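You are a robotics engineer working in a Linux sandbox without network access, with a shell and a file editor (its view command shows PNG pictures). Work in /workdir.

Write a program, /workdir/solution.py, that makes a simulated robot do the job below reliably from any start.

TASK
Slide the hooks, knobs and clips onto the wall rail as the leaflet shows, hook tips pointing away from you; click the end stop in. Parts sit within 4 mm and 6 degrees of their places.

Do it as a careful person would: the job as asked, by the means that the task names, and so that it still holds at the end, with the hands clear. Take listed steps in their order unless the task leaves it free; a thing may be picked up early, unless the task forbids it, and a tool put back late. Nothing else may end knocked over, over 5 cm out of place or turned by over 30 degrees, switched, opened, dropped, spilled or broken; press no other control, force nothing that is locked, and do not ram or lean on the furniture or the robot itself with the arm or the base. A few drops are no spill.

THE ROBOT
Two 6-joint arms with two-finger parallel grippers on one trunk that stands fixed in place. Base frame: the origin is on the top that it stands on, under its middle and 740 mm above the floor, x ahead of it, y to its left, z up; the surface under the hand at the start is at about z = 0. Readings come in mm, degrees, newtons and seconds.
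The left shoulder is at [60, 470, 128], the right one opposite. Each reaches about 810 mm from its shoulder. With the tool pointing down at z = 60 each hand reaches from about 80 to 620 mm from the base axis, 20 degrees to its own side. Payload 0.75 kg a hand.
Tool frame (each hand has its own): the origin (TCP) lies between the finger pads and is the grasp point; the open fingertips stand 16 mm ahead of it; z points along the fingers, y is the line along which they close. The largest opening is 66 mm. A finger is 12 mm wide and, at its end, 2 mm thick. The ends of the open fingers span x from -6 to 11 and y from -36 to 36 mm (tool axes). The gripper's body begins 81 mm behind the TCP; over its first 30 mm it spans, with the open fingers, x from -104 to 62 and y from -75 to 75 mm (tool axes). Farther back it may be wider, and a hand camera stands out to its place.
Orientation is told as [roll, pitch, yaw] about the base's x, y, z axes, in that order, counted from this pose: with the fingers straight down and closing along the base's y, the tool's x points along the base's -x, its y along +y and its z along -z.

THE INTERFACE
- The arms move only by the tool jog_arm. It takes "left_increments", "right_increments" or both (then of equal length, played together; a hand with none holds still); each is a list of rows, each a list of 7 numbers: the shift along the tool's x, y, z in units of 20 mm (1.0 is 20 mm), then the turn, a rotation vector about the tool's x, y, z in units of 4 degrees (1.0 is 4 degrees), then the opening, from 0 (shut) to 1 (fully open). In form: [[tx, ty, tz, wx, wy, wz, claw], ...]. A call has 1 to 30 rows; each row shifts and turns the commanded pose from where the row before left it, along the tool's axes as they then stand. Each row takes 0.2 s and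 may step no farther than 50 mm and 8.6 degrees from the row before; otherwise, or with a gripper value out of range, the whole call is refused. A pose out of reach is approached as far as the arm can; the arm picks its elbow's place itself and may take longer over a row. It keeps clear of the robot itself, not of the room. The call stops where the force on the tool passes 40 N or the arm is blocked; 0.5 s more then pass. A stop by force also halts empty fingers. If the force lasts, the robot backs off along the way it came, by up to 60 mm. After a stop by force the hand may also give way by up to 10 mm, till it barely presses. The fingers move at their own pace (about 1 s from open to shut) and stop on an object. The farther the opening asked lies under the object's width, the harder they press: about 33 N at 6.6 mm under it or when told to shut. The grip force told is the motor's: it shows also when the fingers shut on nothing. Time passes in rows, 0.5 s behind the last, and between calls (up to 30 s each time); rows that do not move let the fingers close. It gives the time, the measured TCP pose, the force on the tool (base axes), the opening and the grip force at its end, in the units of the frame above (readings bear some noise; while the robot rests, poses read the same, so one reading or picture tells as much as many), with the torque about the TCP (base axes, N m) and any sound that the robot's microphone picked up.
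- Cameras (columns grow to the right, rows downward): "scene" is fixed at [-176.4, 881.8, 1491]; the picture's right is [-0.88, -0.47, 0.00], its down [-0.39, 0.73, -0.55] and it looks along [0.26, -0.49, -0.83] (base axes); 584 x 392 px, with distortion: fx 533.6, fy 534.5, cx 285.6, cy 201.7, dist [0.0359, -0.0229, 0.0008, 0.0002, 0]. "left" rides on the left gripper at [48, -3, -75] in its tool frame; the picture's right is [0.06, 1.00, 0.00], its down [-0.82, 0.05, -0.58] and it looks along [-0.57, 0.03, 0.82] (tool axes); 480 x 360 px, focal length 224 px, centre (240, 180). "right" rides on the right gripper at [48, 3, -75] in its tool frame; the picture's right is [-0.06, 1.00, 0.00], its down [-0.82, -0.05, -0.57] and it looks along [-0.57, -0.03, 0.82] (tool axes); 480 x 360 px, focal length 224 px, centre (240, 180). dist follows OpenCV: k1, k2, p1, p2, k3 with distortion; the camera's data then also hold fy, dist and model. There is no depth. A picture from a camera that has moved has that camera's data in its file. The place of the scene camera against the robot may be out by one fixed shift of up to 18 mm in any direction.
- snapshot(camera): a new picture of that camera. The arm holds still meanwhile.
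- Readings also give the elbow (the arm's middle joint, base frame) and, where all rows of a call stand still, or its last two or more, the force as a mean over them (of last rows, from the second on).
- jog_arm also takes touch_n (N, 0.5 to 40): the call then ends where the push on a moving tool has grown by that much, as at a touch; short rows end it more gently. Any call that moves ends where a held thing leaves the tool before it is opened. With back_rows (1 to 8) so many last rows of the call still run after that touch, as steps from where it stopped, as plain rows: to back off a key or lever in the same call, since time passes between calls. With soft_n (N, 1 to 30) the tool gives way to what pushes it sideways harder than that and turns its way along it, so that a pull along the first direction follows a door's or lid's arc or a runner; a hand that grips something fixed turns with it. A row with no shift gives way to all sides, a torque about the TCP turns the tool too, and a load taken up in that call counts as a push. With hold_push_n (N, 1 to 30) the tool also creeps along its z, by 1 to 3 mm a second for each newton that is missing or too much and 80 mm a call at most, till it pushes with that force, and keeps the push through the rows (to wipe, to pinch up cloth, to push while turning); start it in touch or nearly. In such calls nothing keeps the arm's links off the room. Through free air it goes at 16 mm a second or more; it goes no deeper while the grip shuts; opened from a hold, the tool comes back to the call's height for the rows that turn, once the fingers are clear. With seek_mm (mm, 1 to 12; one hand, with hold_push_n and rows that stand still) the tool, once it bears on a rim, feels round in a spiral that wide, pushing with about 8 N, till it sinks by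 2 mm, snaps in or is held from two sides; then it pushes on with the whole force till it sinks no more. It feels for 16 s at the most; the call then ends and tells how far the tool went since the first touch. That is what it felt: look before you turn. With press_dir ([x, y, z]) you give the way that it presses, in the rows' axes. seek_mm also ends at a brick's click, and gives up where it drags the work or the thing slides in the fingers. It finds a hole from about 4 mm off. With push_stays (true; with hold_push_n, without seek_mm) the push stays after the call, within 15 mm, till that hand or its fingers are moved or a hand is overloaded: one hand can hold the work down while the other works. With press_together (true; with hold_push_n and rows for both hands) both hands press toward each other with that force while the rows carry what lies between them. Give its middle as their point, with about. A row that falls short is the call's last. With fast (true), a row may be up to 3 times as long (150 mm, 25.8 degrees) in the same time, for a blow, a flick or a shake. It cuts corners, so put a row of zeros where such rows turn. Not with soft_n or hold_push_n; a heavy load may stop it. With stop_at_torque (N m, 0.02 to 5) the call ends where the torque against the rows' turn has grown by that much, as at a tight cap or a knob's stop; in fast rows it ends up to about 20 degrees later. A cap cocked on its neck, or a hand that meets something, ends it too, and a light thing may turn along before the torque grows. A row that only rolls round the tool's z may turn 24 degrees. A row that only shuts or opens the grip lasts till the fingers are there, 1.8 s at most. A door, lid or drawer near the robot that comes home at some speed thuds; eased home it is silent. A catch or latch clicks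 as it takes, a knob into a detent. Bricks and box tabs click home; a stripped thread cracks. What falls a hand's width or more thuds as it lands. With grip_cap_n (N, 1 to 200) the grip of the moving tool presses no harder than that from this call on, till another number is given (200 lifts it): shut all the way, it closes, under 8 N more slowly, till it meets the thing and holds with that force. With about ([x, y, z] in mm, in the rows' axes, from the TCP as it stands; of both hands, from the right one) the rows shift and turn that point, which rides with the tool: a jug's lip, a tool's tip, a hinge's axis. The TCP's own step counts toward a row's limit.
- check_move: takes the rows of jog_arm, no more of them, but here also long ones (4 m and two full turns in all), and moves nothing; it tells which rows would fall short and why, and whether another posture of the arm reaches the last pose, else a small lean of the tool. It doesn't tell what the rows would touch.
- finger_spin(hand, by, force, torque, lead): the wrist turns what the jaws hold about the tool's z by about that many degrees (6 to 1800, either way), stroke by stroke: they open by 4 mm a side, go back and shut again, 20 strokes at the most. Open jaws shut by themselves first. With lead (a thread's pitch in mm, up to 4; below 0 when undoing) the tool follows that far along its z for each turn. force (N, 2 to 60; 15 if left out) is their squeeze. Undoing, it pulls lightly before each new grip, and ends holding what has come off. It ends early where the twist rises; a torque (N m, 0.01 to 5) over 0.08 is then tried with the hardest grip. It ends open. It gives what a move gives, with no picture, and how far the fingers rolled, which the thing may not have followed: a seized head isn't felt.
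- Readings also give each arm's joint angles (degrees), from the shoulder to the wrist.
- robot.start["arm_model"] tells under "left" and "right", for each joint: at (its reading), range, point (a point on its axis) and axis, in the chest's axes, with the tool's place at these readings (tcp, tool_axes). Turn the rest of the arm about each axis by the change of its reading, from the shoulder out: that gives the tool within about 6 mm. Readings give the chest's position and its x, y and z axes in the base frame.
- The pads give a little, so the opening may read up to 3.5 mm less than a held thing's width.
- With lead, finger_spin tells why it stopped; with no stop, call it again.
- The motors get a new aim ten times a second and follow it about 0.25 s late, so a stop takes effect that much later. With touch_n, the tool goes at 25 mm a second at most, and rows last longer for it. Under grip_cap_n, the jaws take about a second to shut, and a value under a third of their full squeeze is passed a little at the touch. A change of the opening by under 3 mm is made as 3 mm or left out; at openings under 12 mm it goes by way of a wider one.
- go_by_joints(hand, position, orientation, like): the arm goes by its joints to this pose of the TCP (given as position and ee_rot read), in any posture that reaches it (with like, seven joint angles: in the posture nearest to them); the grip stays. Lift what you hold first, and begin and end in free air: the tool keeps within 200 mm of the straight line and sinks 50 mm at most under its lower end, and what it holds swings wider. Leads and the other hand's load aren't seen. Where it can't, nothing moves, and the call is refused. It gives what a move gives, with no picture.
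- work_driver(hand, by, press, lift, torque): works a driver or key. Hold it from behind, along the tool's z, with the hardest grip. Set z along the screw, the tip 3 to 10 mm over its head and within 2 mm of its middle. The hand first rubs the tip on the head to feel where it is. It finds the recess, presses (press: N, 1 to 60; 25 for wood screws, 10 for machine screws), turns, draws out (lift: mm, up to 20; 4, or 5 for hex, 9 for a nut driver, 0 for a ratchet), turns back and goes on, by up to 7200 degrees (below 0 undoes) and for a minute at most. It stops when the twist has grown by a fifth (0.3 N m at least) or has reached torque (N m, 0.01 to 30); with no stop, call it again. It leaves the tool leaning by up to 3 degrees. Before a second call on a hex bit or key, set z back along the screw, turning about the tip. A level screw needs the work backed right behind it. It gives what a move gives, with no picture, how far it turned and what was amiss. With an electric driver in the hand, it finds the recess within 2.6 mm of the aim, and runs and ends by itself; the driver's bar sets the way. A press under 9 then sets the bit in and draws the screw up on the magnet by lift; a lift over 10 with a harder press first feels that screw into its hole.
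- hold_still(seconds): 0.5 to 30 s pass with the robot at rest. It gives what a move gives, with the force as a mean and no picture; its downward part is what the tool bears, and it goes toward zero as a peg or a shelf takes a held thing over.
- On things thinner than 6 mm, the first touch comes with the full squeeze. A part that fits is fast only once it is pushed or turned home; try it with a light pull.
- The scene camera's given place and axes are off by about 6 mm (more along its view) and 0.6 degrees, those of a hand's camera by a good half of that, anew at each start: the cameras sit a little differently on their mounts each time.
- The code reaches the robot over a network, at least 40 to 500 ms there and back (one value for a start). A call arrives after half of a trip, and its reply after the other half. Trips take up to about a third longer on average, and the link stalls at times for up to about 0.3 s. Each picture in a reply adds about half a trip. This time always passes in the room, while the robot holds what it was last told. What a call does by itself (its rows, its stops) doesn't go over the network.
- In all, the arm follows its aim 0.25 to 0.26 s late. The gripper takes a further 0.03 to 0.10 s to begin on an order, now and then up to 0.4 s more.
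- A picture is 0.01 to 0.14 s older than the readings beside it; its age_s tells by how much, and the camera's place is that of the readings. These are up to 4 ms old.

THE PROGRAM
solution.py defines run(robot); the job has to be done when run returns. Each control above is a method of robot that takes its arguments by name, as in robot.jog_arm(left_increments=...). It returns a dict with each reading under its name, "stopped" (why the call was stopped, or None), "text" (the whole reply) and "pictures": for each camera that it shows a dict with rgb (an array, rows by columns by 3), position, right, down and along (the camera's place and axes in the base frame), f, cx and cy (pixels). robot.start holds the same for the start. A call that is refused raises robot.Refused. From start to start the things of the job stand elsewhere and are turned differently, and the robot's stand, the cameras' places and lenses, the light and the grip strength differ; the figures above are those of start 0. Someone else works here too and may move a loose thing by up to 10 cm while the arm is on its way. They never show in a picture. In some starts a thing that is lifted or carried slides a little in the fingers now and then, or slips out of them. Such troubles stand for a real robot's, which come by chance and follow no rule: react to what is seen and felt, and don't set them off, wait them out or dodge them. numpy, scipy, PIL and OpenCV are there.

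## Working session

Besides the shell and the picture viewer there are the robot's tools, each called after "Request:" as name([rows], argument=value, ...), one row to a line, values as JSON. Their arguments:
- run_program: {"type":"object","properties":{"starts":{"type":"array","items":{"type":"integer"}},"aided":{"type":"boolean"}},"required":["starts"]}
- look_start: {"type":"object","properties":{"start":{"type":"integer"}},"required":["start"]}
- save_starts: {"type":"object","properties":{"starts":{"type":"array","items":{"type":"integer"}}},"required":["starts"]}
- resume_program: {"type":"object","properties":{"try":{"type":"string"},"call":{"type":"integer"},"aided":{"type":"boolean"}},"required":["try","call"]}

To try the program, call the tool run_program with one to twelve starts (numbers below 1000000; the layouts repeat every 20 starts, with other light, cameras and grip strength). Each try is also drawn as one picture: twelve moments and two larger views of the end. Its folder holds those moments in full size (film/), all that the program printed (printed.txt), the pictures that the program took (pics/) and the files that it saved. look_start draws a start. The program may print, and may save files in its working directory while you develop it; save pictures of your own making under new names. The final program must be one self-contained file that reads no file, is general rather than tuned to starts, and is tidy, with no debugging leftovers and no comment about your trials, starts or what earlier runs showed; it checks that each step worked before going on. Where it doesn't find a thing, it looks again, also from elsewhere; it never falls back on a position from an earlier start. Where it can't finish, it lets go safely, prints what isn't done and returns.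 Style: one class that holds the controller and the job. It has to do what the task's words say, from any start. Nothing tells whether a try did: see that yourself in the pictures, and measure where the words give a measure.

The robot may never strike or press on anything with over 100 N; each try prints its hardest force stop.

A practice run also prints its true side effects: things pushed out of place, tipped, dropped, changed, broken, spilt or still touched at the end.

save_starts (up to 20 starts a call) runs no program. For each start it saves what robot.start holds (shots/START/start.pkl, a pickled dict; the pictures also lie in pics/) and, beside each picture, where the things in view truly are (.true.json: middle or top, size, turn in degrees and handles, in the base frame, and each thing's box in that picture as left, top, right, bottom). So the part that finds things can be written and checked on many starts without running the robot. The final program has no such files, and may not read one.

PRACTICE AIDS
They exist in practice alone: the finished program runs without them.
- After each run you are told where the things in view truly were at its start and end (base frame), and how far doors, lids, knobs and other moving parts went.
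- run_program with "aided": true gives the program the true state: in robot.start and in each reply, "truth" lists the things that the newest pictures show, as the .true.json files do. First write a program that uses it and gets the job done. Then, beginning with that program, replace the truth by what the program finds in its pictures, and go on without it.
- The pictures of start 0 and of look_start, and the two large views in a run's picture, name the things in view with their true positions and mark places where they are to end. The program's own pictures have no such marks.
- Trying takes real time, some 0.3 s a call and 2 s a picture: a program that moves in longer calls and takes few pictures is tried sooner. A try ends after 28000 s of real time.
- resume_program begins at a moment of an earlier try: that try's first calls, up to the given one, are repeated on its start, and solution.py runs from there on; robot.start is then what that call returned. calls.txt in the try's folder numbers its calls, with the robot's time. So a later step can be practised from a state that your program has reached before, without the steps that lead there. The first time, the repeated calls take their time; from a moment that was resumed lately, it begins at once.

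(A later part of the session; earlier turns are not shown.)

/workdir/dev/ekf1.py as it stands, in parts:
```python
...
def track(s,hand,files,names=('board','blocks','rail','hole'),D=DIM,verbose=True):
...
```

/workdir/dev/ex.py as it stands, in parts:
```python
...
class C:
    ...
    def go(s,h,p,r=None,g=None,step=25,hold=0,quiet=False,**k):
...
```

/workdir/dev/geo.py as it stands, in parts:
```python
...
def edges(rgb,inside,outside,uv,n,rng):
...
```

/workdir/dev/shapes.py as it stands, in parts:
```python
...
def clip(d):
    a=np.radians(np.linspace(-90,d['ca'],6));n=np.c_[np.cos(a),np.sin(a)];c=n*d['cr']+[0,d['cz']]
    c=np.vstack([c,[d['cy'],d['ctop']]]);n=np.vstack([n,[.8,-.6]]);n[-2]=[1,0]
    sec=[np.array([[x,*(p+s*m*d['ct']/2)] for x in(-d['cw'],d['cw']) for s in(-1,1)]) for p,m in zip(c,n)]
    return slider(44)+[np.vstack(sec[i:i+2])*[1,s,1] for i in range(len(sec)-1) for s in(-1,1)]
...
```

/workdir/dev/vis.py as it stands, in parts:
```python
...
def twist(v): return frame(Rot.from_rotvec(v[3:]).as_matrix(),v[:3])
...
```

View /workdir/z.png

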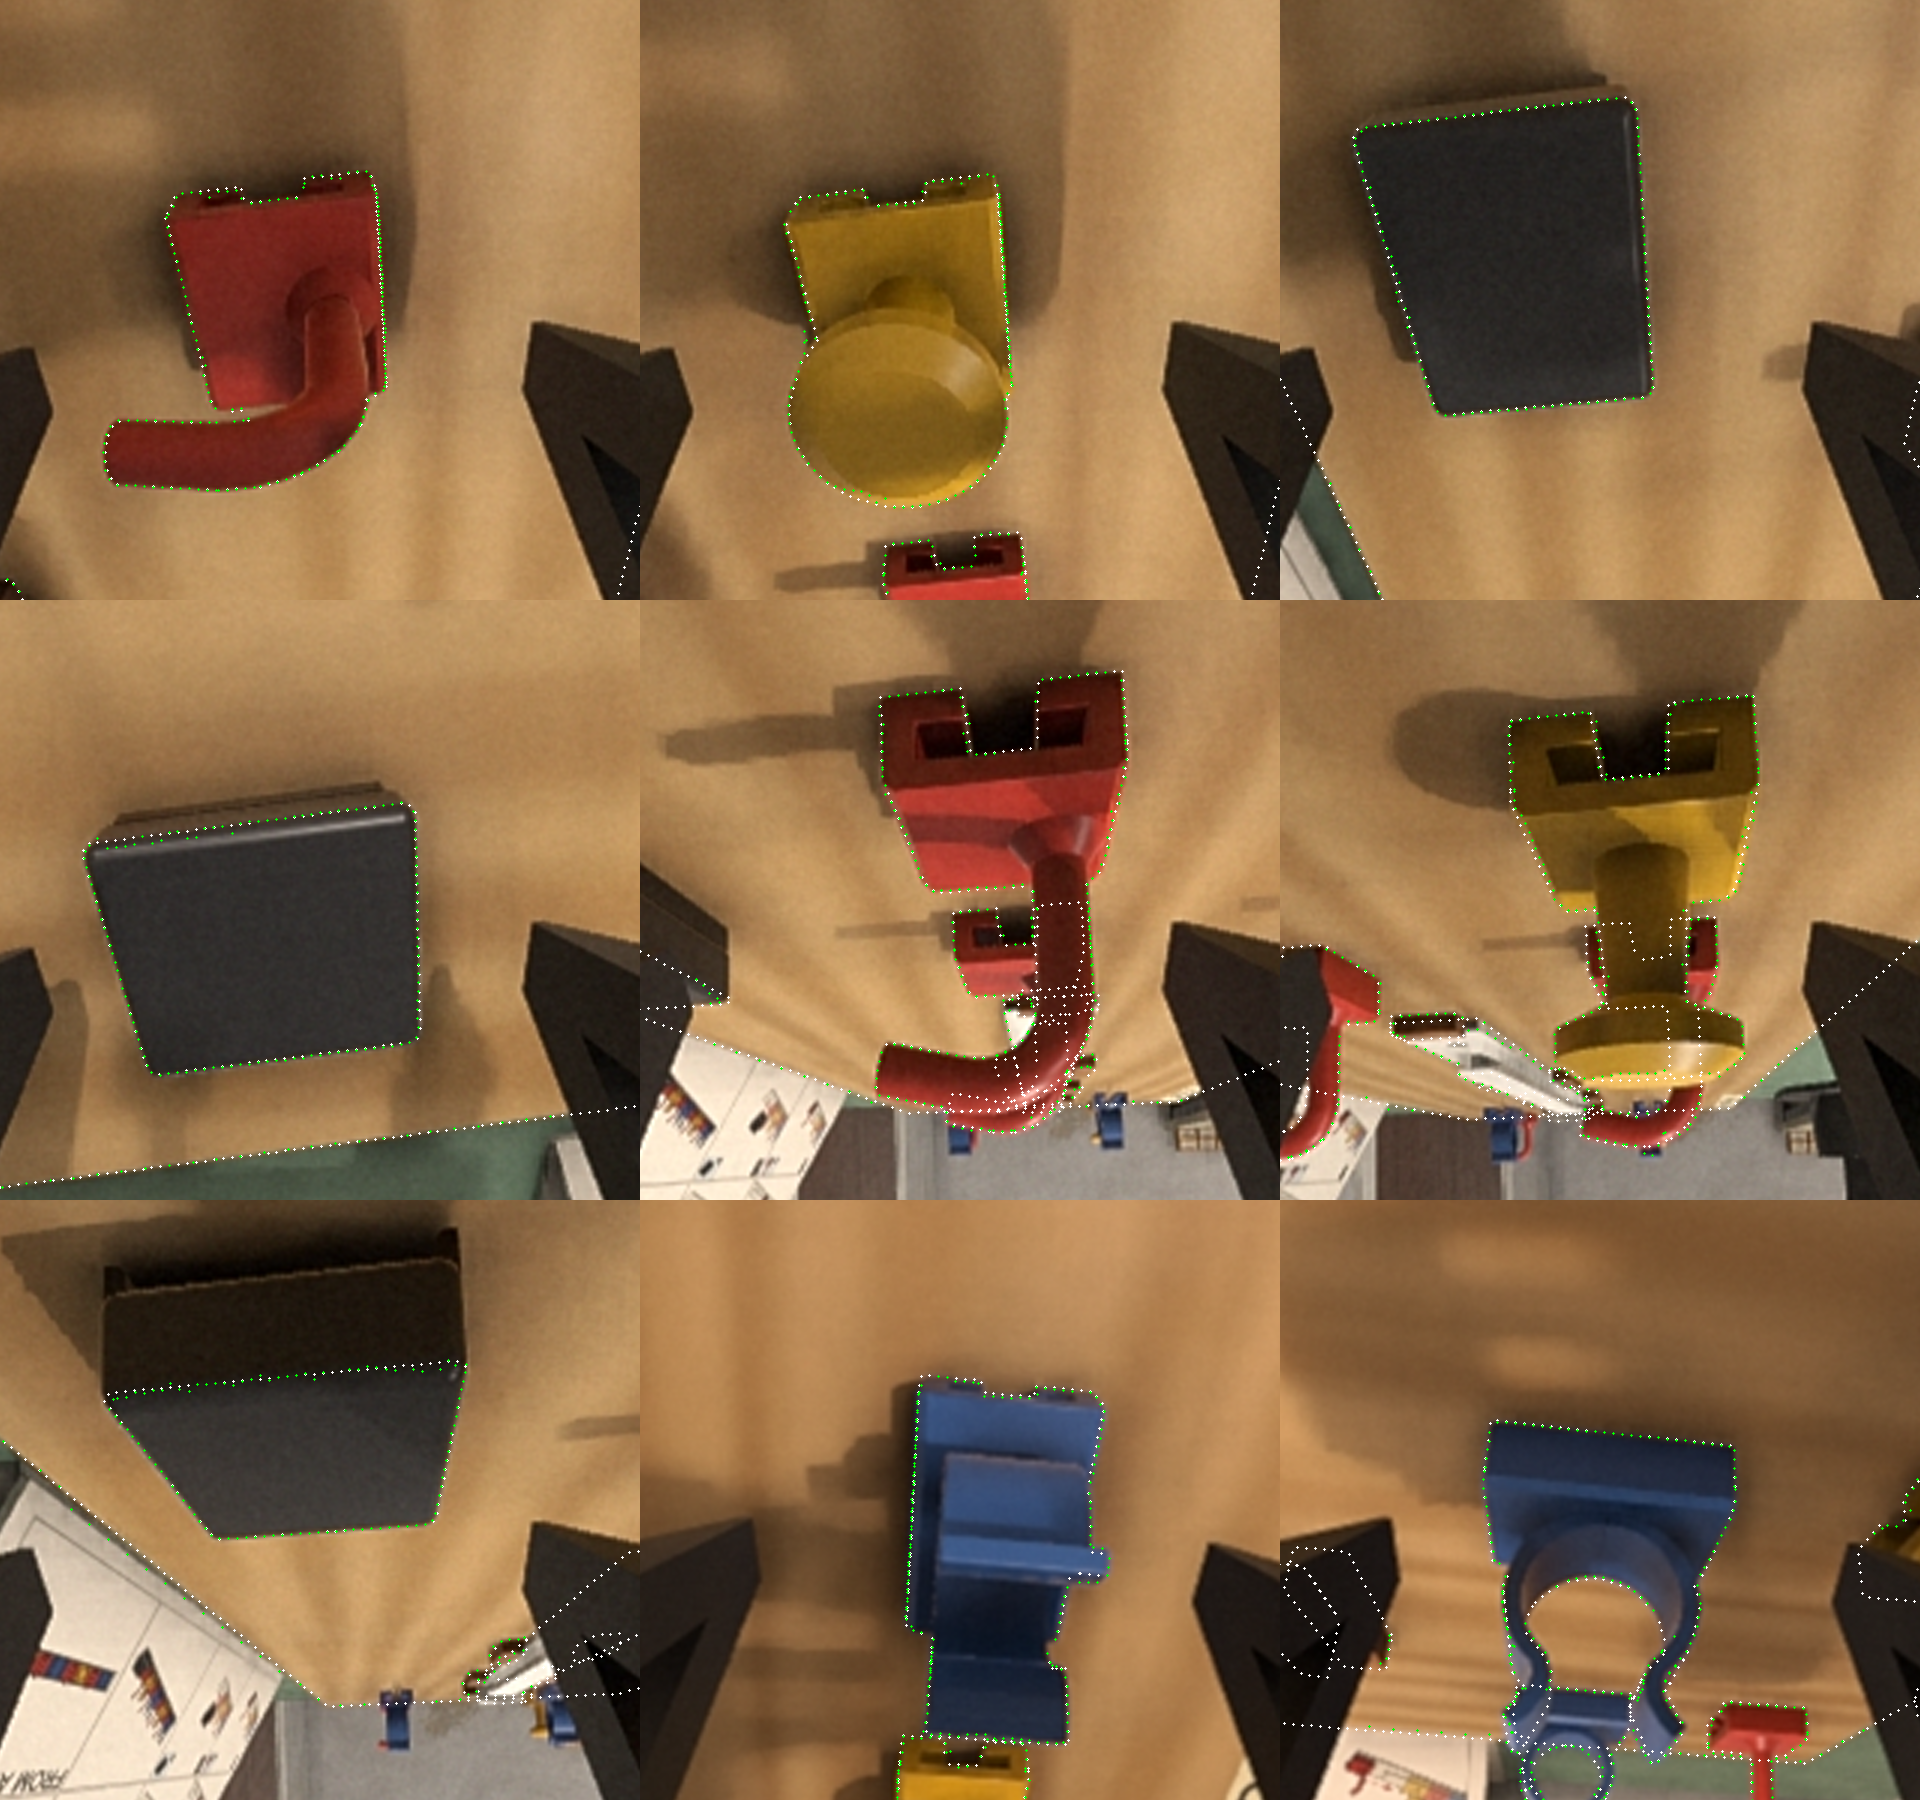

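```bash
cd /workdir; cat > dev/job.py <<'E'
"""Slides the hooks, knobs and clips onto the wall rail and clicks the end stop in.

Lengths are in mm and angles in degrees. Poses are 4 x 4 matrices in the jig's frame: the
origin lies on the board under the rail's open end, y runs along the rail, x away from the robot.
Every hand picture is matched with outline models of the jig, the fingers and the parts. That
places the parts and calibrates the arm, whose own readings are several degrees out.
"""
from types import SimpleNamespace

import cv2
import numpy as np
from numpy.linalg import inv, norm
from scipy.linalg import block_diag
from scipy.sparse.csgraph import dijkstra
from scipy.spatial.transform import Rotation

# The product: the leaflet's order from the closed end, and the measures of rail and parts.
ORDER = ("clip", "hook", "knob", "hook", "clip", "hook", "knob", "hook")
WIDTH = {"clip": 30, "hook": 30, "knob": 30, "stop": 40}
LENGTH = {"clip": 44, "hook": 32, "knob": 32, "stop": 48}
PLATE_TOP, HOLE_Y, TRACK_START, TRACK_END = 4.0, 26.0, 51.0, 333.0
BOARD_LOW, BOARD_HIGH, BOARD_THICKNESS = np.array([-155, -200]), np.array([155, 540]), 21.0

# The hands.
JOINTS = [0, 1, 3, 4, 5, 6]                             # the readings hold one dummy joint
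FRICTION = np.array([.15, .85, .36, .17, .25, .2])      # how far each joint trails its aim
FULL_OPENING = 66.0
FINGERTIP = np.array([2.6, 0, 16])                      # between the fingers' ends, in tool axes
TILTS = {"right": (10, 18, 26), "left": (0, -10, -20)}  # leaning the hand lengthens its reach
GRIP_HEIGHT, CARRY_HEIGHT, CLEAR_HEIGHT = 5.0, 20.0, 76.0

# What an arm's calibration may be out by: joints, what they leave unexplained, camera mount.
JOINT_DOUBT = np.array([1.5, 1, 1, 3, 2, 5])
WOBBLE_DOUBT = np.array([1.2, 1.2, 1.2, .3, .3, .3])
MOUNT_DOUBT = np.array([2.5, 2.5, 4.5, .25, .25, .25])
NEAR_PLANE = 15.0


def pose(position=(0, 0, 0), turn=(0, 0, 0)):
    """The pose with this position and rotation vector."""
    result = np.eye(4)
    result[:3, :3] = cv2.Rodrigues(np.radians(np.array(turn, float)))[0]
    result[:3, 3] = position
    return result


def from_step(step):
    return pose(step[:3], step[3:])


def to_step(frame):
    return np.r_[frame[:3, 3], Rotation.from_matrix(frame[:3, :3]).as_rotvec(degrees=True)]


def from_axes(axes, position):
    return pose(position, Rotation.from_matrix(np.array(axes).T).as_rotvec(degrees=True))


def transform(frame, points):
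    return np.asarray(points, float) @ frame[:3, :3].T + frame[:3, 3]


def twists(frame):
    """Columns: the twists that unit steps along and about the frame's axes make in its parent."""
    axes = frame[:3, :3]
    return np.block([[axes, np.cross(frame[:3, 3], axes.T).T], [np.zeros((3, 3)), axes]]) \
        * np.r_[1, 1, 1, np.radians([1, 1, 1])]


def heading(frame):
    return np.degrees(np.arctan2(frame[1, 0] - frame[0, 1], frame[0, 0] + frame[1, 1]))


def level(frame, height):
    """The pose set upright at this height."""
    return pose((*frame[:2, 3], height), (0, 0, heading(frame)))


def hand_over(position, tilt=0):
    """Tool pose with the fingertips at this position, closing along x, the camera facing +y."""
    down = from_axes([(0, -1, 0), (-1, 0, 0), (0, 0, -1)], (0, 0, 0))
    return pose(position, (tilt, 0, 0)) @ down @ pose(-FINGERTIP)


def box(xs, ys, zs):
    return np.array([(x, y, z) for x in xs for y in ys for z in zs], float)


def ring(centre, radius, across=(1, 0, 0), corners=20):
    angles = np.linspace(0, 2 * np.pi, corners, endpoint=False)[:, None]
    return centre + radius * (np.cos(angles) * across + np.sin(angles) * (0, 1, 0))


def chain(sections):
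    return [np.vstack(pair) for pair in zip(sections, sections[1:])]


def slider_solids(kind):
    """A part as a union of convex solids; its origin is the middle of its underside."""
    ends = (-LENGTH[kind] / 2, LENGTH[kind] / 2)
    solids = [np.vstack([box((-15, 15), ends, (9, 11)), box((-13, 13), ends, (13,))]),
              box((-15, -4.8), ends, (0, 10)), box((4.8, 15), ends, (0, 10))]
    if kind == "knob":
        rings = [ring((0, 0, z), r) for z, r in ((13, 6.8), (33.7, 5.5), (37.3, 13), (41.4, 13), (42.7, 11.7))]
        return solids + [np.vstack(rings[:2]), np.vstack(rings[1:])]
    if kind == "hook":
        bends = np.radians(np.linspace(0, 104, 6))
        spine = [(5 - 12 * np.cos(a), 0, 36.3 + 12 * np.sin(a)) for a in bends]
        return solids + chain([ring(centre, 3.9, (np.cos(a), 0, -np.sin(a)), 12) for centre, a
                               in zip([(-7, 0, 13), *spine, (19.2, 0, 45)], [0, *bends, bends[-1]])])
    bends = np.radians(np.linspace(-90, 56, 6))
    jaw = [[(r * np.cos(a), 30.6 + r * np.sin(a)) for r in (14.65, 17.15)] for a in bends[:-1]]
    jaw += [[(7.7, 43.8), (10.2, 43.8)], [(12.6, 54.2), (14.6, 52.8)]]
    jaw = chain([np.array([(x, y, z) for x in (-9.8, 9.8) for y, z in section]) for section in jaw])
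    return solids + jaw + [solid * (1, -1, 1) for solid in jaw]


def finger_solids(opening, length):
    """The fingers' last stretch as two wedges, in tool axes."""
    wedge = np.vstack([box((-2.35 - .356 * up, 7.5 + .208 * up), (.1 + .098 * up, 1.9 + .425 * up), (16 - up,))
                       for up in (0, length)]) + (0, opening / 2, 0)
    return [wedge, wedge * (1, -1, 1)]


# Each kind's outlines: solids, the colour inside, the colours outside (none: any other).
OUTLINES = {
    "hook": [(slider_solids("hook"), "red", ())],
    "knob": [(slider_solids("knob"), "yellow", ())],
    "clip": [(slider_solids("clip"), "blue", ())],
    "stop": [([np.vstack([box((-19.6, 19.6), (-22.4, 22.4), (17.4,)), box((-18.4, 18.4), (-23.6, 23.6), (17.4,)),
                          box((-18.4, 18.4), (-22.4, 22.4), (18.5,))])], "charcoal", ())],
    "rail": [([box((-17, 17), (0, 340), (0, 4.2)), box((-17, 17), (332.6, 340), (0, 18.8)),
               np.vstack([box((-10, 10), (61, 335), (9, 13)), box((-7, 7), (TRACK_START,), (10.5, 11.5))])],
              "white", ("wood", "brown")),
             ([ring((0, HOLE_Y, 4.2), 4)], "not white", ())],
    "jig": [([box(*zip(BOARD_LOW, BOARD_HIGH), (-BOARD_THICKNESS, 0))], "wood", ("green", "white")),
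            ([box((-11.9, 11.9), (-12, -1), (0, 7)), box((-27, 27), (341, 354), (0, 11.5))]
             + [box(xs, ys, (0, 7)) for xs in ((-29, -18), (18, 29)) for ys in ((147.8, 191.3), (273.1, 316.8))],
             "brown", ("wood",))],
}


def classify(rgb):
    """Masks of the colours, judged against the board's wood so that light and cast drop out."""
    smooth = cv2.GaussianBlur(rgb, (0, 0), .7) + 3
    logs = np.log(np.dstack([smooth[..., 1:] / smooth[..., :2], smooth.sum(2)]))
    woody = (logs[..., 0] > -.5) & (logs[..., 0] < -.03) & (logs[..., 1] > -.8) & (logs[..., 1] < -.16) \
        & (smooth[..., 0] > 60)
    wood = np.median(logs[woody], 0) if woody.sum() > 3000 else (-.22, -.38, 6.1)
    u, v, light = np.moveaxis(logs - wood, 2, 0)
    grey = (u > .05) & (u < .33) & (v > .2) & (v < .53)
    red, yellow, white = (u - v < -.38) & (u < -.1), (v < -.2) & (u - v > .25), grey & (light > -.7)
    masks = {"red": red, "yellow": yellow, "blue": (v > .53) & (u > .1), "white": white, "not white": ~white,
             "charcoal": grey & (light < -.5), "dim": light < -.7, "brown": (u < -.08) & ~red & ~yellow,
             "wood": (u > -.08) & (u < .25) & (abs(v) < .15) & (light > -1),
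             "green": (u > .25) & (v < .35) & (light > -1.2)}
    return {name: mask.astype(np.float32) for name, mask in masks.items()}


def project(view, points):
    return view.focal * points[:, :2] / points[:, 2:] + view.centre


def silhouettes(view, solids, to_camera):
    """The convex polygon that each solid makes in the picture."""
    polygons = []
    for solid in solids:
        points = transform(to_camera, solid)
        ahead = points[:, 2] > NEAR_PLANE
        if not ahead.any():
            continue
        if not ahead.all():
            a, b = points[ahead][:, None], points[~ahead][None]
            cuts = a + (b - a) * (a[..., 2:] - NEAR_PLANE) / (a[..., 2:] - b[..., 2:])
            points = np.vstack([points[ahead], cuts.reshape(-1, 3)])
        pixels = project(view, points)
        hull = cv2.convexHull(pixels.astype(np.float32), returnPoints=False)[:, 0]
        after = np.r_[hull[1:], hull[0]]
        sides = pixels[after] - pixels[hull]
        lengths = norm(sides, axis=1) + 1e-9
        polygons.append(SimpleNamespace(pixels=pixels[hull], starts=points[hull], ends=points[after],
                                        lengths=lengths, normals=sides[:, ::-1] * (1, -1) / lengths[:, None]))
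    return polygons


def outline(view, polygons, spacing=3.5):
    """Points (camera frame) along the rim of the polygons' union, and the outward normals there."""
    points, normals = [np.zeros((0, 3))], [np.zeros((0, 2))]
    for polygon in polygons:
        corners = np.r_[0, np.cumsum(polygon.lengths)]
        marks = np.arange(spacing / 2, corners[-1], spacing)
        side = np.searchsorted(corners, marks, "right") - 1
        share = ((marks - corners[side]) / polygon.lengths[side])[:, None]
        a, b = polygon.starts[side], polygon.ends[side]
        points.append(a + (b - a) * share * a[:, 2:] / (share * a[:, 2:] + (1 - share) * b[:, 2:]))
        normals.append(polygon.normals[side])
    points, normals = np.vstack(points), np.vstack(normals)
    pixels, rim = project(view, points), points[:, 2] > NEAR_PLANE + 1
    for polygon in polygons:
        offsets = (polygon.pixels * polygon.normals).sum(1)
        for out, gap in ((.7, .4), (2.5, 1)):
            rim &= ((pixels + out * normals) @ polygon.normals.T - offsets).max(1) > gap
    return points[rim], normals[rim]


def find_edges(view, inside, outside, pixels, normals, span):
    """How far along each normal the colour change lies, and whether there is one within the span."""
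    def sample(image, offsets):
        at = (pixels[:, None] + offsets[..., None] * normals[:, None]).astype(np.float32)
        return cv2.remap(image, at[..., 0], at[..., 1], cv2.INTER_LINEAR, borderMode=cv2.BORDER_REPLICATE)

    steps = np.arange(-span - 2.5, span + 2.6, .5)
    inner = sample(view.masks[inside], steps[None])
    outer = sum(sample(view.masks[name], steps[None]) for name in outside) if outside else 1 - inner
    middle = np.arange(5, len(steps) - 5)
    score = np.minimum(sum(inner[:, middle - k] for k in range(1, 6)), sum(outer[:, middle + k] for k in range(1, 6)))
    best = np.argmax(score - np.abs(steps[middle]) / (span + 1), 1)
    offsets = steps[middle[best]]
    for _ in range(3):
        colours = sample(view.rgb, offsets[:, None] + np.arange(-2.5, 2.6, .5))
        colours = colours - colours[:, -2:].mean(1, keepdims=True)
        jump = colours[:, :2].mean(1)
        contrast = (jump ** 2).sum(1)
        offsets = offsets - 2.75 + .5 * np.clip(
            np.einsum("nkc,nc->nk", colours, jump) / (contrast[:, None] + 1e-6), 0, 1).sum(1)
    return offsets, (score[np.arange(len(best)), best] > 3) & (contrast > 150)


def forward(arm, joints):
    """The tool's pose in the base frame as the arm reads it, and each joint's twist."""
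    frame, columns = np.eye(4), []
    for axis, point, angle in zip(arm.axes, arm.points, joints - arm.zero):
        (a, b, c), (x, y, z) = frame[:3, :3] @ axis, transform(frame, point)
        columns.append((y * c - z * b, z * a - x * c, x * b - y * a, a, b, c))
        turn = pose(turn=axis * angle)
        turn[:3, 3] = point - turn[:3, :3] @ point
        frame = frame @ turn
    return frame @ arm.tool, np.radians(columns).T


def inverse(arm, goal, joints):
    """The joint angles, sought from these, that bring the tool to the goal, and what is left over."""
    weights = np.array([1, 1, 1, 3, 3, 3.])
    for _ in range(50):
        frame, columns = forward(arm, joints)
        error = weights * to_step(inv(frame) @ goal)
        if norm(error) < .01:
            break
        slopes = weights[:, None] * np.linalg.solve(twists(frame), columns)
        change = np.linalg.solve(slopes.T @ slopes + .01 * np.eye(6), slopes.T @ error)
        joints = np.clip(joints + change * min(1, 20 / np.abs(change).max()), *arm.limits.T)
    return joints, norm(error)


def new_thing(kind, frame, doubt, holder=None):
    """Something that is tracked in the pictures; a held thing's pose is in its holder's tool axes."""
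    return SimpleNamespace(kind=kind, pose=frame, spread=np.diag(np.square(doubt, dtype=float)), holder=holder,
                           outlines=OUTLINES.get(kind), depth=np.inf, shown=0., match=0., hits=0)


class RailJob:
    """The controller of both arms and the job that they do."""

    def __init__(self, robot):
        self.robot = robot
        self.reading = robot.start
        self.left, self.right = self.new_arm("left", 6), self.new_arm("right", 24)
        self.first_jig = pose((0, 0, BOARD_THICKNESS))
        self.state = np.zeros(42)
        self.spread = np.diag(np.r_[30, 30, 8, .1, .1, 8, np.tile(np.r_[JOINT_DOUBT, WOBBLE_DOUBT, MOUNT_DOUBT], 2)] ** 2)
        self.jig = new_thing("jig", np.eye(4), np.full(6, .001))
        self.rail = new_thing("rail", np.eye(4), (.5, .5, .01, .01, .01, .1))
        self.parts = []
        self.mounted = []

    def new_arm(self, name, column):
        start = self.robot.start
        model = start["arm_model"][name]
        chest = from_axes(start["chest axes"], start["chest position"])
        axes = np.array(model["axis"])[JOINTS] @ chest[:3, :3].T
        arm = SimpleNamespace(
            name=name, zero=np.array(model["at"])[JOINTS], limits=np.array(model["range"])[JOINTS],
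            axes=axes / norm(axes, axis=1)[:, None], points=transform(chest, model["point"])[JOINTS],
            tool=chest @ from_axes(model["tool_axes"], model["tcp"]),
            joints=np.array(start[name + "_joint angles"])[JOINTS],
            offsets=slice(column, column + 6), wobble=slice(column + 6, column + 12),
            mount=slice(column + 12, column + 18), command=self.read_pose(name), lag=np.zeros(6), way=np.zeros(6),
            opening=FULL_OPENING, held=None, strained=0)
        picture = start["pictures"][name]
        arm.camera = inv(arm.command) @ from_axes([picture[k] for k in ("right", "down", "along")], picture["position"])
        arm.joints = arm.last_seen = arm.aim = inverse(arm, arm.command, arm.joints)[0]
        return arm

    def read_pose(self, name):
        turn = Rotation.from_euler("xyz", self.reading[name + "_ee_rot"], degrees=True)
        return pose(self.reading[name + "_position"], turn.as_rotvec(degrees=True)) @ np.diag([-1, 1, -1, 1])

    # ---- The calibrated model -------------------------------------------------------------------

    def jig_in_base(self):
        return self.first_jig @ from_step(self.state[:6])

    def hand(self, arm):
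        """Where the tool truly is."""
        return inv(self.jig_in_base()) @ forward(arm, arm.joints + self.state[arm.offsets])[0] \
            @ from_step(self.state[arm.wobble])

    def camera_mount(self, arm):
        return arm.camera @ from_step(self.state[arm.mount])

    def place_of(self, thing):
        return self.hand(thing.holder) @ thing.pose if thing.holder else thing.pose

    def on_rail(self, thing):
        """The thing's shift and turn in the rail's axes."""
        return to_step(inv(self.rail.pose) @ self.place_of(thing))

    def posture(self, arm, goal):
        """The joint readings at which the tool is truly at the goal; None if that is out of reach."""
        goal = self.jig_in_base() @ goal @ inv(from_step(self.state[arm.wobble]))
        for roll in (arm.joints[5], 0):
            joints, error = inverse(arm, goal, np.r_[arm.joints[:5], roll])
            joints = joints - self.state[arm.offsets]
            if error < .1 and joints[2] > 22 and (abs(joints - arm.limits.T) > 4).all():
                return joints
        return None

    # ---- Seeing ---------------------------------------------------------------------------------

    def take_picture(self, arm):
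        """A new view; what the calibration knew about the last posture fades with the distance from it."""
        picture = self.robot.snapshot(camera=arm.name)["pictures"][arm.name]
        camera = from_axes([picture[k] for k in ("right", "down", "along")], picture["position"])
        arm.joints = inverse(arm, camera @ inv(arm.camera), arm.joints)[0]
        keep = np.ones(len(self.state))
        keep[arm.wobble] = kept = 0 if arm.strained else .9 * np.exp(-norm(arm.joints - arm.last_seen) / 40)
        self.state, self.spread = self.state * keep, self.spread * keep * keep[:, None]
        self.spread[arm.wobble, arm.wobble] += np.diag(WOBBLE_DOUBT ** 2 * (4 if arm.strained else 1 - kept ** 2))
        arm.last_seen, arm.strained = arm.joints, max(arm.strained - 1, 0)
        rgb = picture["rgb"].astype(np.float32)
        fingers = new_thing("fingers", np.eye(4), np.full(6, .001), arm)
        fingers.outlines = [(finger_solids(self.reading[arm.name + "_opening"], 60), "dim", ())]
        return SimpleNamespace(arm=arm, rgb=rgb, masks=classify(rgb), fingers=fingers, focal=picture["f"],
                               centre=np.array([picture["cx"], picture["cy"]]) - .5)

    def to_camera(self, view, thing):
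        return inv(self.hand(view.arm) @ self.camera_mount(view.arm)) @ self.place_of(thing)

    def draw_cover(self, view, parts):
        """Notes for each pixel how far away the nearest finger or part is."""
        opening = self.reading[view.arm.name + "_opening"]
        root = box((-30, 26), (opening / 2 + 8, opening / 2 + 50), (-60, -36))
        view.fingers.depth = 2
        layers = [(view.fingers, finger_solids(opening, 75) + [root, root * (1, -1, 1)])]
        for part in parts:
            between_fingers = part.holder is view.arm and part.kind != "stop"
            part.depth = 1 if between_fingers else norm(transform(self.to_camera(view, part), (0, 0, 15)))
            layers.append((part, part.outlines[0][0]))
        cover = np.full(view.rgb.shape[:2], np.inf, np.float32)
        for thing, solids in sorted(layers, key=lambda layer: -layer[0].depth):
            for polygon in silhouettes(view, solids, self.to_camera(view, thing)):
                cv2.fillConvexPoly(cover, np.round(polygon.pixels).astype(np.int32), float(thing.depth))
        view.cover = cv2.erode(cover, np.ones((7, 7), np.uint8))

    def visible_outline(self, view, thing):
        """For each of the thing's outlines, the points that nothing hides, their normals and colours."""
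        to_camera, pieces, total = self.to_camera(view, thing), [], 0
        size = np.array(view.cover.shape[::-1])
        for solids, inside, outside in thing.outlines:
            points, normals = outline(view, silhouettes(view, solids, to_camera), 8 if inside == "wood" else 3.5)
            pixels = np.round(project(view, points)).astype(int)
            shown = ((pixels > 3) & (pixels < size - 4)).all(1)
            shown[shown] = view.cover[pixels[shown, 1], pixels[shown, 0]] >= thing.depth - .5
            if thing is view.fingers:
                shown &= transform(inv(to_camera), points)[:, 2] > -16
            total += len(points)
            if shown.any():
                pieces.append((points[shown], normals[shown], inside, outside))
        thing.shown = sum(len(piece[0]) for piece in pieces) / max(total, 1)
        return pieces

    def calibration_twists(self, view, thing):
        """How the thing moves before the camera with each number of the calibration."""
        arm, mount = view.arm, self.camera_mount(view.arm)
        result = np.zeros((6, len(self.state)))
        result[:, arm.mount] = -twists(np.eye(4))
        if not thing.holder:
            jig_to_camera = inv(self.hand(arm) @ mount)
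            base_to_camera = twists(jig_to_camera @ inv(self.jig_in_base())) @ inv(twists(np.eye(4)))
            result[:, :6] = twists(jig_to_camera)
            result[:, arm.offsets] = -base_to_camera @ forward(arm, arm.joints + self.state[arm.offsets])[1]
            result[:, arm.wobble] = -twists(inv(mount))
        return result

    def fit(self, view, things, calibrate=True, rounds=6):
        """Moves the things, and the calibration if asked, till their outlines lie on the picture's edges."""
        count = len(self.state)
        spread = block_diag(self.spread if calibrate else 1e-9 * np.eye(count), *[thing.spread for thing in things])
        prior, moved, first_spans = inv(spread), np.zeros(len(spread)), {}
        own = [slice(count + 6 * k, count + 6 * k + 6) for k in range(len(things))]
        for step in range(rounds):
            information, pull = prior.copy(), -prior @ moved
            for k, thing in enumerate(things):
                motion = np.zeros((6, len(spread)))
                motion[:, :count] = self.calibration_twists(view, thing)
                motion[:, own[k]] = twists(self.to_camera(view, thing))
                thing.hits = tried = 0
                for points, normals, inside, outside in self.visible_outline(view, thing):
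                    slopes = view.focal * np.c_[normals, -(normals * points[:, :2]).sum(1) / points[:, 2]] / points[:, 2:]
                    slopes = np.c_[slopes, np.cross(points, slopes)] @ motion
                    if (k, inside) not in first_spans:
                        doubt = np.sqrt(np.mean(((slopes @ spread) * slopes).sum(1)))
                        first_spans[k, inside] = np.clip(3 * doubt, 5, 36)
                    span = 2 * (first_spans[k, inside] / 2) ** max(1 - step / (rounds - 2), 0)
                    offsets, found = find_edges(view, inside, outside, project(view, points), normals, span)
                    scale = max(1, span / 3)
                    weights = .3 * found / (scale ** 2 + 2 * offsets ** 2)
                    information += slopes.T @ (slopes * weights[:, None])
                    pull += slopes.T @ (weights * offsets)
                    thing.hits += (found & (abs(offsets) < 1.3)).sum()
                    tried += len(points)
                thing.match = thing.hits / max(tried, 1)
            change = np.linalg.solve(information, pull)
            moved += change
            self.state = self.state + change[:count]
            for thing, columns in zip(things, own):
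                thing.pose = thing.pose @ from_step(change[columns])
        spread = inv(information)
        if calibrate:
            self.spread = spread[:count, :count]
        for thing, columns in zip(things, own):
            thing.spread = spread[columns, columns]

    def look(self, arm):
        """Takes a picture, follows the known things in it, forgets those that are gone and finds new ones."""
        view = self.take_picture(arm)
        nearby = [part for part in self.parts if part.holder in (None, arm)
                  and norm(self.to_camera(view, part)[:3, 3]) < 400]
        self.draw_cover(view, nearby)
        for part in self.parts:
            part.shown = part.match = 0
        for part in nearby:
            self.visible_outline(view, part)
        nearby = [part for part in nearby if part.shown > .3 or part.holder]
        for part in nearby:
            part.spread = part.spread + np.diag(np.square(
                (.3, 2, 2, 3, .5, .5) if part.holder else (1, 1, .05, .05, .05, 1)))
        self.rail.spread = self.rail.spread + np.diag(np.square((.7, .3, 0, 0, 0, .2)))
        self.fit(view, [self.jig, self.rail] + nearby + ([] if arm.held else [view.fingers]))
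        for part in nearby:
            if part.match < .55 and part.shown > .45 and not part.holder and not self.is_threaded(part):
                self.forget(part)
        self.discover(view)
        return view

    def forget(self, part):
        self.parts = [other for other in self.parts if other is not part]

    def knows(self, part):
        return any(other is part for other in self.parts)

    def ground_point(self, view, pixel, height):
        camera = self.hand(view.arm) @ self.camera_mount(view.arm)
        ray = camera[:3, :3] @ np.r_[(pixel - view.centre) / view.focal, 1]
        return camera[:3, 3] + ray * (height - camera[2, 3]) / min(ray[2], -1e-3)

    def discover(self, view):
        """Fits a part to each patch of a part's colour on the board that no known thing explains."""
        eye = (self.hand(view.arm) @ self.camera_mount(view.arm))[:3, 3]
        self.draw_cover(view, [part for part in self.parts if part.holder in (None, view.arm)])
        for kind in LENGTH:
            patches = (view.masks[OUTLINES[kind][0][1]] * np.isinf(view.cover)).astype(np.uint8)
            patches = cv2.morphologyEx(patches, cv2.MORPH_OPEN, np.ones((3, 3), np.uint8))
            _, _, stats, middles = cv2.connectedComponentsWithStats(patches)
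            for area, middle in zip(stats[1:, cv2.CC_STAT_AREA], middles[1:]):
                spot = self.ground_point(view, middle, 18)
                distance = norm(spot - eye)
                if distance > 380 or not 350 < area * (distance / view.focal) ** 2 < 9000 \
                        or (spot[:2] < BOARD_LOW - 10).any() or (spot[:2] > BOARD_HIGH + 10).any():
                    continue
                part = self.best_pose(view, kind, spot, distance)
                if part:
                    self.parts.append(part)

    def best_pose(self, view, kind, spot, distance):
        trials = []
        for turn in (0, 35, -35, 70, -70) + ((105, -105, 140, -140, 180) if kind == "hook" else ()):
            part = new_thing(kind, pose((*spot[:2], 0), (0, 0, turn)), (8, 8, .3, .3, .3, 20))
            if abs(spot[0]) < 25 and 0 < spot[1] < TRACK_END:
                part.pose[2, 3] = PLATE_TOP
            part.depth = distance
            self.fit(view, [part], calibrate=False, rounds=8)
            trials.append(part)
            if part.match > .85:
                break
        part = max(trials, key=lambda trial: trial.match)
        apart = all(norm((self.place_of(other) - part.pose)[:2, 3]) > 25 for other in self.parts)
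        if part.match > .7 and part.shown > .6 and apart:
            part.spread = part.spread + np.diag(np.square((2, 2, 0, 0, 0, 3)))
            return part
        return None

    def rail_guesses(self, view):
        """Poses of the jig in the base frame at which a plan of the rail's open end suits the picture."""
        cell, (rows, columns) = 2.5, np.mgrid[:320, :320]
        to_camera = inv(forward(view.arm, view.arm.joints + self.state[view.arm.offsets])[0] @ self.camera_mount(view.arm))
        ground = np.c_[cell * columns.ravel(), cell * rows.ravel() - 450, np.full(rows.size, BOARD_THICKNESS + 6)]
        points = transform(to_camera, ground)
        pixels = project(view, np.c_[points[:, :2], np.maximum(points[:, 2], 1)]).reshape(320, 320, 2).astype(np.float32)
        white, wood = [cv2.remap(view.masks[name], pixels, None, cv2.INTER_LINEAR) for name in ("white", "wood")]
        guesses = []
        for turn in range(-45, 46, 5):
            x, y, _ = transform(pose(turn=(0, 0, -turn)), np.dstack(
                [*np.mgrid[-60:61, -60:61][::-1] * cell, np.zeros((121, 121))])).transpose(2, 0, 1)
            strip = (abs(x) < 17) & (y > 0) & (y < 140)
            around = (abs(x) < 45) & (y > -45) & (y < 140) & ~strip
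            score = cv2.filter2D(white, -1, strip / strip.sum() - around / around.sum()) \
                + cv2.filter2D(wood, -1, around / around.sum() - strip / strip.sum())
            _, best, _, (column, row) = cv2.minMaxLoc(score)
            guesses.append((best, pose((cell * column, cell * row - 450, BOARD_THICKNESS), (0, 0, turn))))
        return [guess for score, guess in sorted(guesses, key=lambda pair: -pair[0])[:3] if score > 1]

    def register(self, arm, find_jig):
        """An arm's first sight of the jig, tried from several guesses. Tells whether one of them fits."""
        view = self.take_picture(arm)
        self.draw_cover(view, [])
        before = (self.first_jig, self.state, self.spread)
        if find_jig:
            guesses = [(jig, 0, 0) for jig in self.rail_guesses(view)]
        else:
            guesses = [(self.first_jig, forearm, wrist) for wrist in (0, -6, 6) for forearm in (0, -3, 3)]
        for self.first_jig, forearm, wrist in guesses:
            self.state = self.state.copy()
            self.state[arm.offsets] += (0, 0, 0, forearm, 0, wrist)
            rail = new_thing("rail", self.rail.pose, (.5, .5, .01, .01, .01, .1))
            self.fit(view, [self.jig, rail, view.fingers], rounds=12)
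            if rail.match > .7 and rail.hits > 80 and self.jig.match > .45 and view.fingers.match > .6:
                return True
            self.first_jig, self.state, self.spread = before
        return False

    # ---- Moving ---------------------------------------------------------------------------------

    def send(self, arm, rows, **options):
        for first in range(0, len(rows), 30):
            self.reading = self.robot.jog_arm(**{arm.name + "_increments": rows[first:first + 30]}, **options)
            arm.joints = inverse(arm, self.read_pose(arm.name), arm.joints)[0]
            if self.reading["stopped"] or "out of reach" in self.reading["text"]:
                arm.command, arm.aim, arm.way = self.read_pose(arm.name), arm.joints, np.zeros(6)
                raise RuntimeError(f"the {arm.name} arm was stopped: {self.reading['stopped'] or 'out of reach'}")

    def follow(self, arm, path, touching=False):
        """Leads the joints through these postures, aiming ahead of each joint by what friction holds back."""
        rows, previous = [], arm.joints
        for joints in path:
            arm.way = np.where(abs(joints - previous) > .02, np.sign(joints - previous), arm.way)
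            previous, arm.aim = joints, joints + arm.lag + FRICTION * arm.way
            target = forward(arm, arm.aim)[0]
            whole = to_step(inv(arm.command) @ target)
            for remaining in range(int(max(norm(whole[:3]) / 45, norm(whole[3:]) / 8)) + 1, 0, -1):
                step = to_step(inv(arm.command) @ target) / remaining
                arm.command = arm.command @ from_step(step)
                rows.append([*(step / (20, 20, 20, 4, 4, 4)).tolist(), arm.opening / FULL_OPENING])
        self.send(arm, rows)
        if touching:
            arm.strained = 2
        else:
            arm.lag = arm.aim - arm.joints - FRICTION * arm.way

    def move(self, arm, goal, pace=35, touching=False):
        """Takes the tool to the goal in a straight line, at this many mm a row."""
        end = self.posture(arm, goal)
        if end is None:
            raise RuntimeError(f"a place is out of the {arm.name} arm's reach")
        first, last = forward(arm, arm.joints)[0], forward(arm, end)[0]
        count = int(max(norm((last - first)[:3, 3]) / pace, abs(end - arm.joints).max() / 7)) + 1
        path = []
        for share in np.arange(1, count + 1) / count:
            joints = arm.joints + share * (end - arm.joints)
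            frame = forward(arm, joints)[0]
            frame[:3, 3] = (first + share * (last - first))[:3, 3]
            path.append(inverse(arm, frame, joints)[0])
        self.follow(arm, path, touching)

    def tip_error(self, arm, goal):
        return transform(goal, FINGERTIP) - transform(self.hand(arm), FINGERTIP)

    def nudge(self, arm, goal, touching=False):
        """A small correction. The wrist moves in jerks, so the big joints make up for it where they can."""
        end = self.posture(arm, goal)
        if end is None:
            raise RuntimeError(f"a place is out of the {arm.name} arm's reach")
        change = end - arm.joints
        frame, columns = forward(arm, arm.joints)
        slopes = columns[:3] + np.cross(columns[3:].T, transform(frame, FINGERTIP)).T
        wanted = slopes @ change
        change[3:] *= abs(change[3:]) > .7
        change[:3] = np.linalg.solve(slopes[:, :3], wanted - slopes[:, 3:] @ change[3:])
        least = np.where(change * arm.way < 0, (.5, 1.5, .8, 0, 0, 0), .25)
        change *= abs(change) * norm(slopes, axis=0) >= np.r_[least[:3], 0, 0, 0]
        self.follow(arm, [arm.joints + change], touching)

    def settle(self, arm, goal, within):
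        """Corrects the hand till the fingertips are within these distances (x, y, z) of the goal."""
        for _ in range(8):
            if (abs(self.tip_error(arm, goal)) < within).all() and norm(to_step(inv(goal) @ self.hand(arm))[3:]) < 1.5:
                break
            self.nudge(arm, goal)

    def relax(self, arm):
        """Aims at where the arm is, so that it presses on nothing."""
        arm.way = np.zeros(6)
        self.follow(arm, [arm.joints], touching=True)

    def set_opening(self, arm, opening):
        arm.opening = opening
        self.send(arm, [[0.] * 6 + [opening / FULL_OPENING]])

    def tip_height(self, arm):
        return transform(self.hand(arm), FINGERTIP)[2]

    def rise(self, arm, height=CLEAR_HEIGHT):
        if self.tip_height(arm) < height - 8:
            self.move(arm, pose((0, 0, height - self.tip_height(arm))) @ self.hand(arm), pace=15)

    def travel(self, arm, goal):
        """Moves above everything on the board, once the other arm has made room."""
        other = self.left if arm is self.right else self.right
        if norm((self.hand(other) - goal)[:2, 3]) < 330:
            self.park(other)
        self.rise(arm)
        self.move(arm, goal)

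    def park(self, arm):
        self.rise(arm)
        side = 1 if arm is self.left else -1
        self.move(arm, inv(self.jig_in_base()) @ hand_over((340, side * 370, 190)))

    # ---- Handling -------------------------------------------------------------------------------

    def is_threaded(self, part):
        """Whether the part has the rail's track in its slot."""
        x, y, z = self.on_rail(part)[:3]
        return part.kind != "stop" and abs(x) < 5 and abs(z - PLATE_TOP) < 3.5 \
            and TRACK_START + 8 < y + LENGTH[part.kind] / 2 < TRACK_END + 8

    def choose_grip(self, arm, part, places):
        """A tool pose in the part's axes that the arm reaches at the part and with it at all these places."""
        for flip in (0, 180):
            for tilt in TILTS[arm.name]:
                grip = pose(turn=(0, 0, flip)) @ hand_over((0, tilt / 4, GRIP_HEIGHT), tilt)
                if all(self.posture(arm, pose((0, 0, lift)) @ place @ grip) is not None
                       for place in [part.pose] + places for lift in (0, CLEAR_HEIGHT)):
                    return grip
        return None

    def pick(self, arm, part, grip):
        """Comes down on the part, looking on the way, and grips it across its base."""
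        arm.opening = min(WIDTH[part.kind] + 26, FULL_OPENING)
        self.travel(arm, pose((0, 0, CLEAR_HEIGHT)) @ part.pose @ grip)
        for height, within in ((CLEAR_HEIGHT, None), (55, (3, 3, 6)), (20, (2, 2, 4)), (5, (1.2, 2, 2))):
            if within:
                goal = pose((0, 0, height)) @ part.pose @ grip
                self.move(arm, goal, pace=12)
                self.settle(arm, goal, within)
            self.look(arm)
            if not self.knows(part) or part.match < .5:
                raise RuntimeError(f"the {part.kind} isn't where it was")
        self.settle(arm, part.pose @ grip, (1.5, 2.5, 1.2))
        part.pose, part.holder, arm.held = inv(self.hand(arm)) @ part.pose, arm, part
        self.set_opening(arm, 0)
        self.check_hold(arm)

    def check_hold(self, arm):
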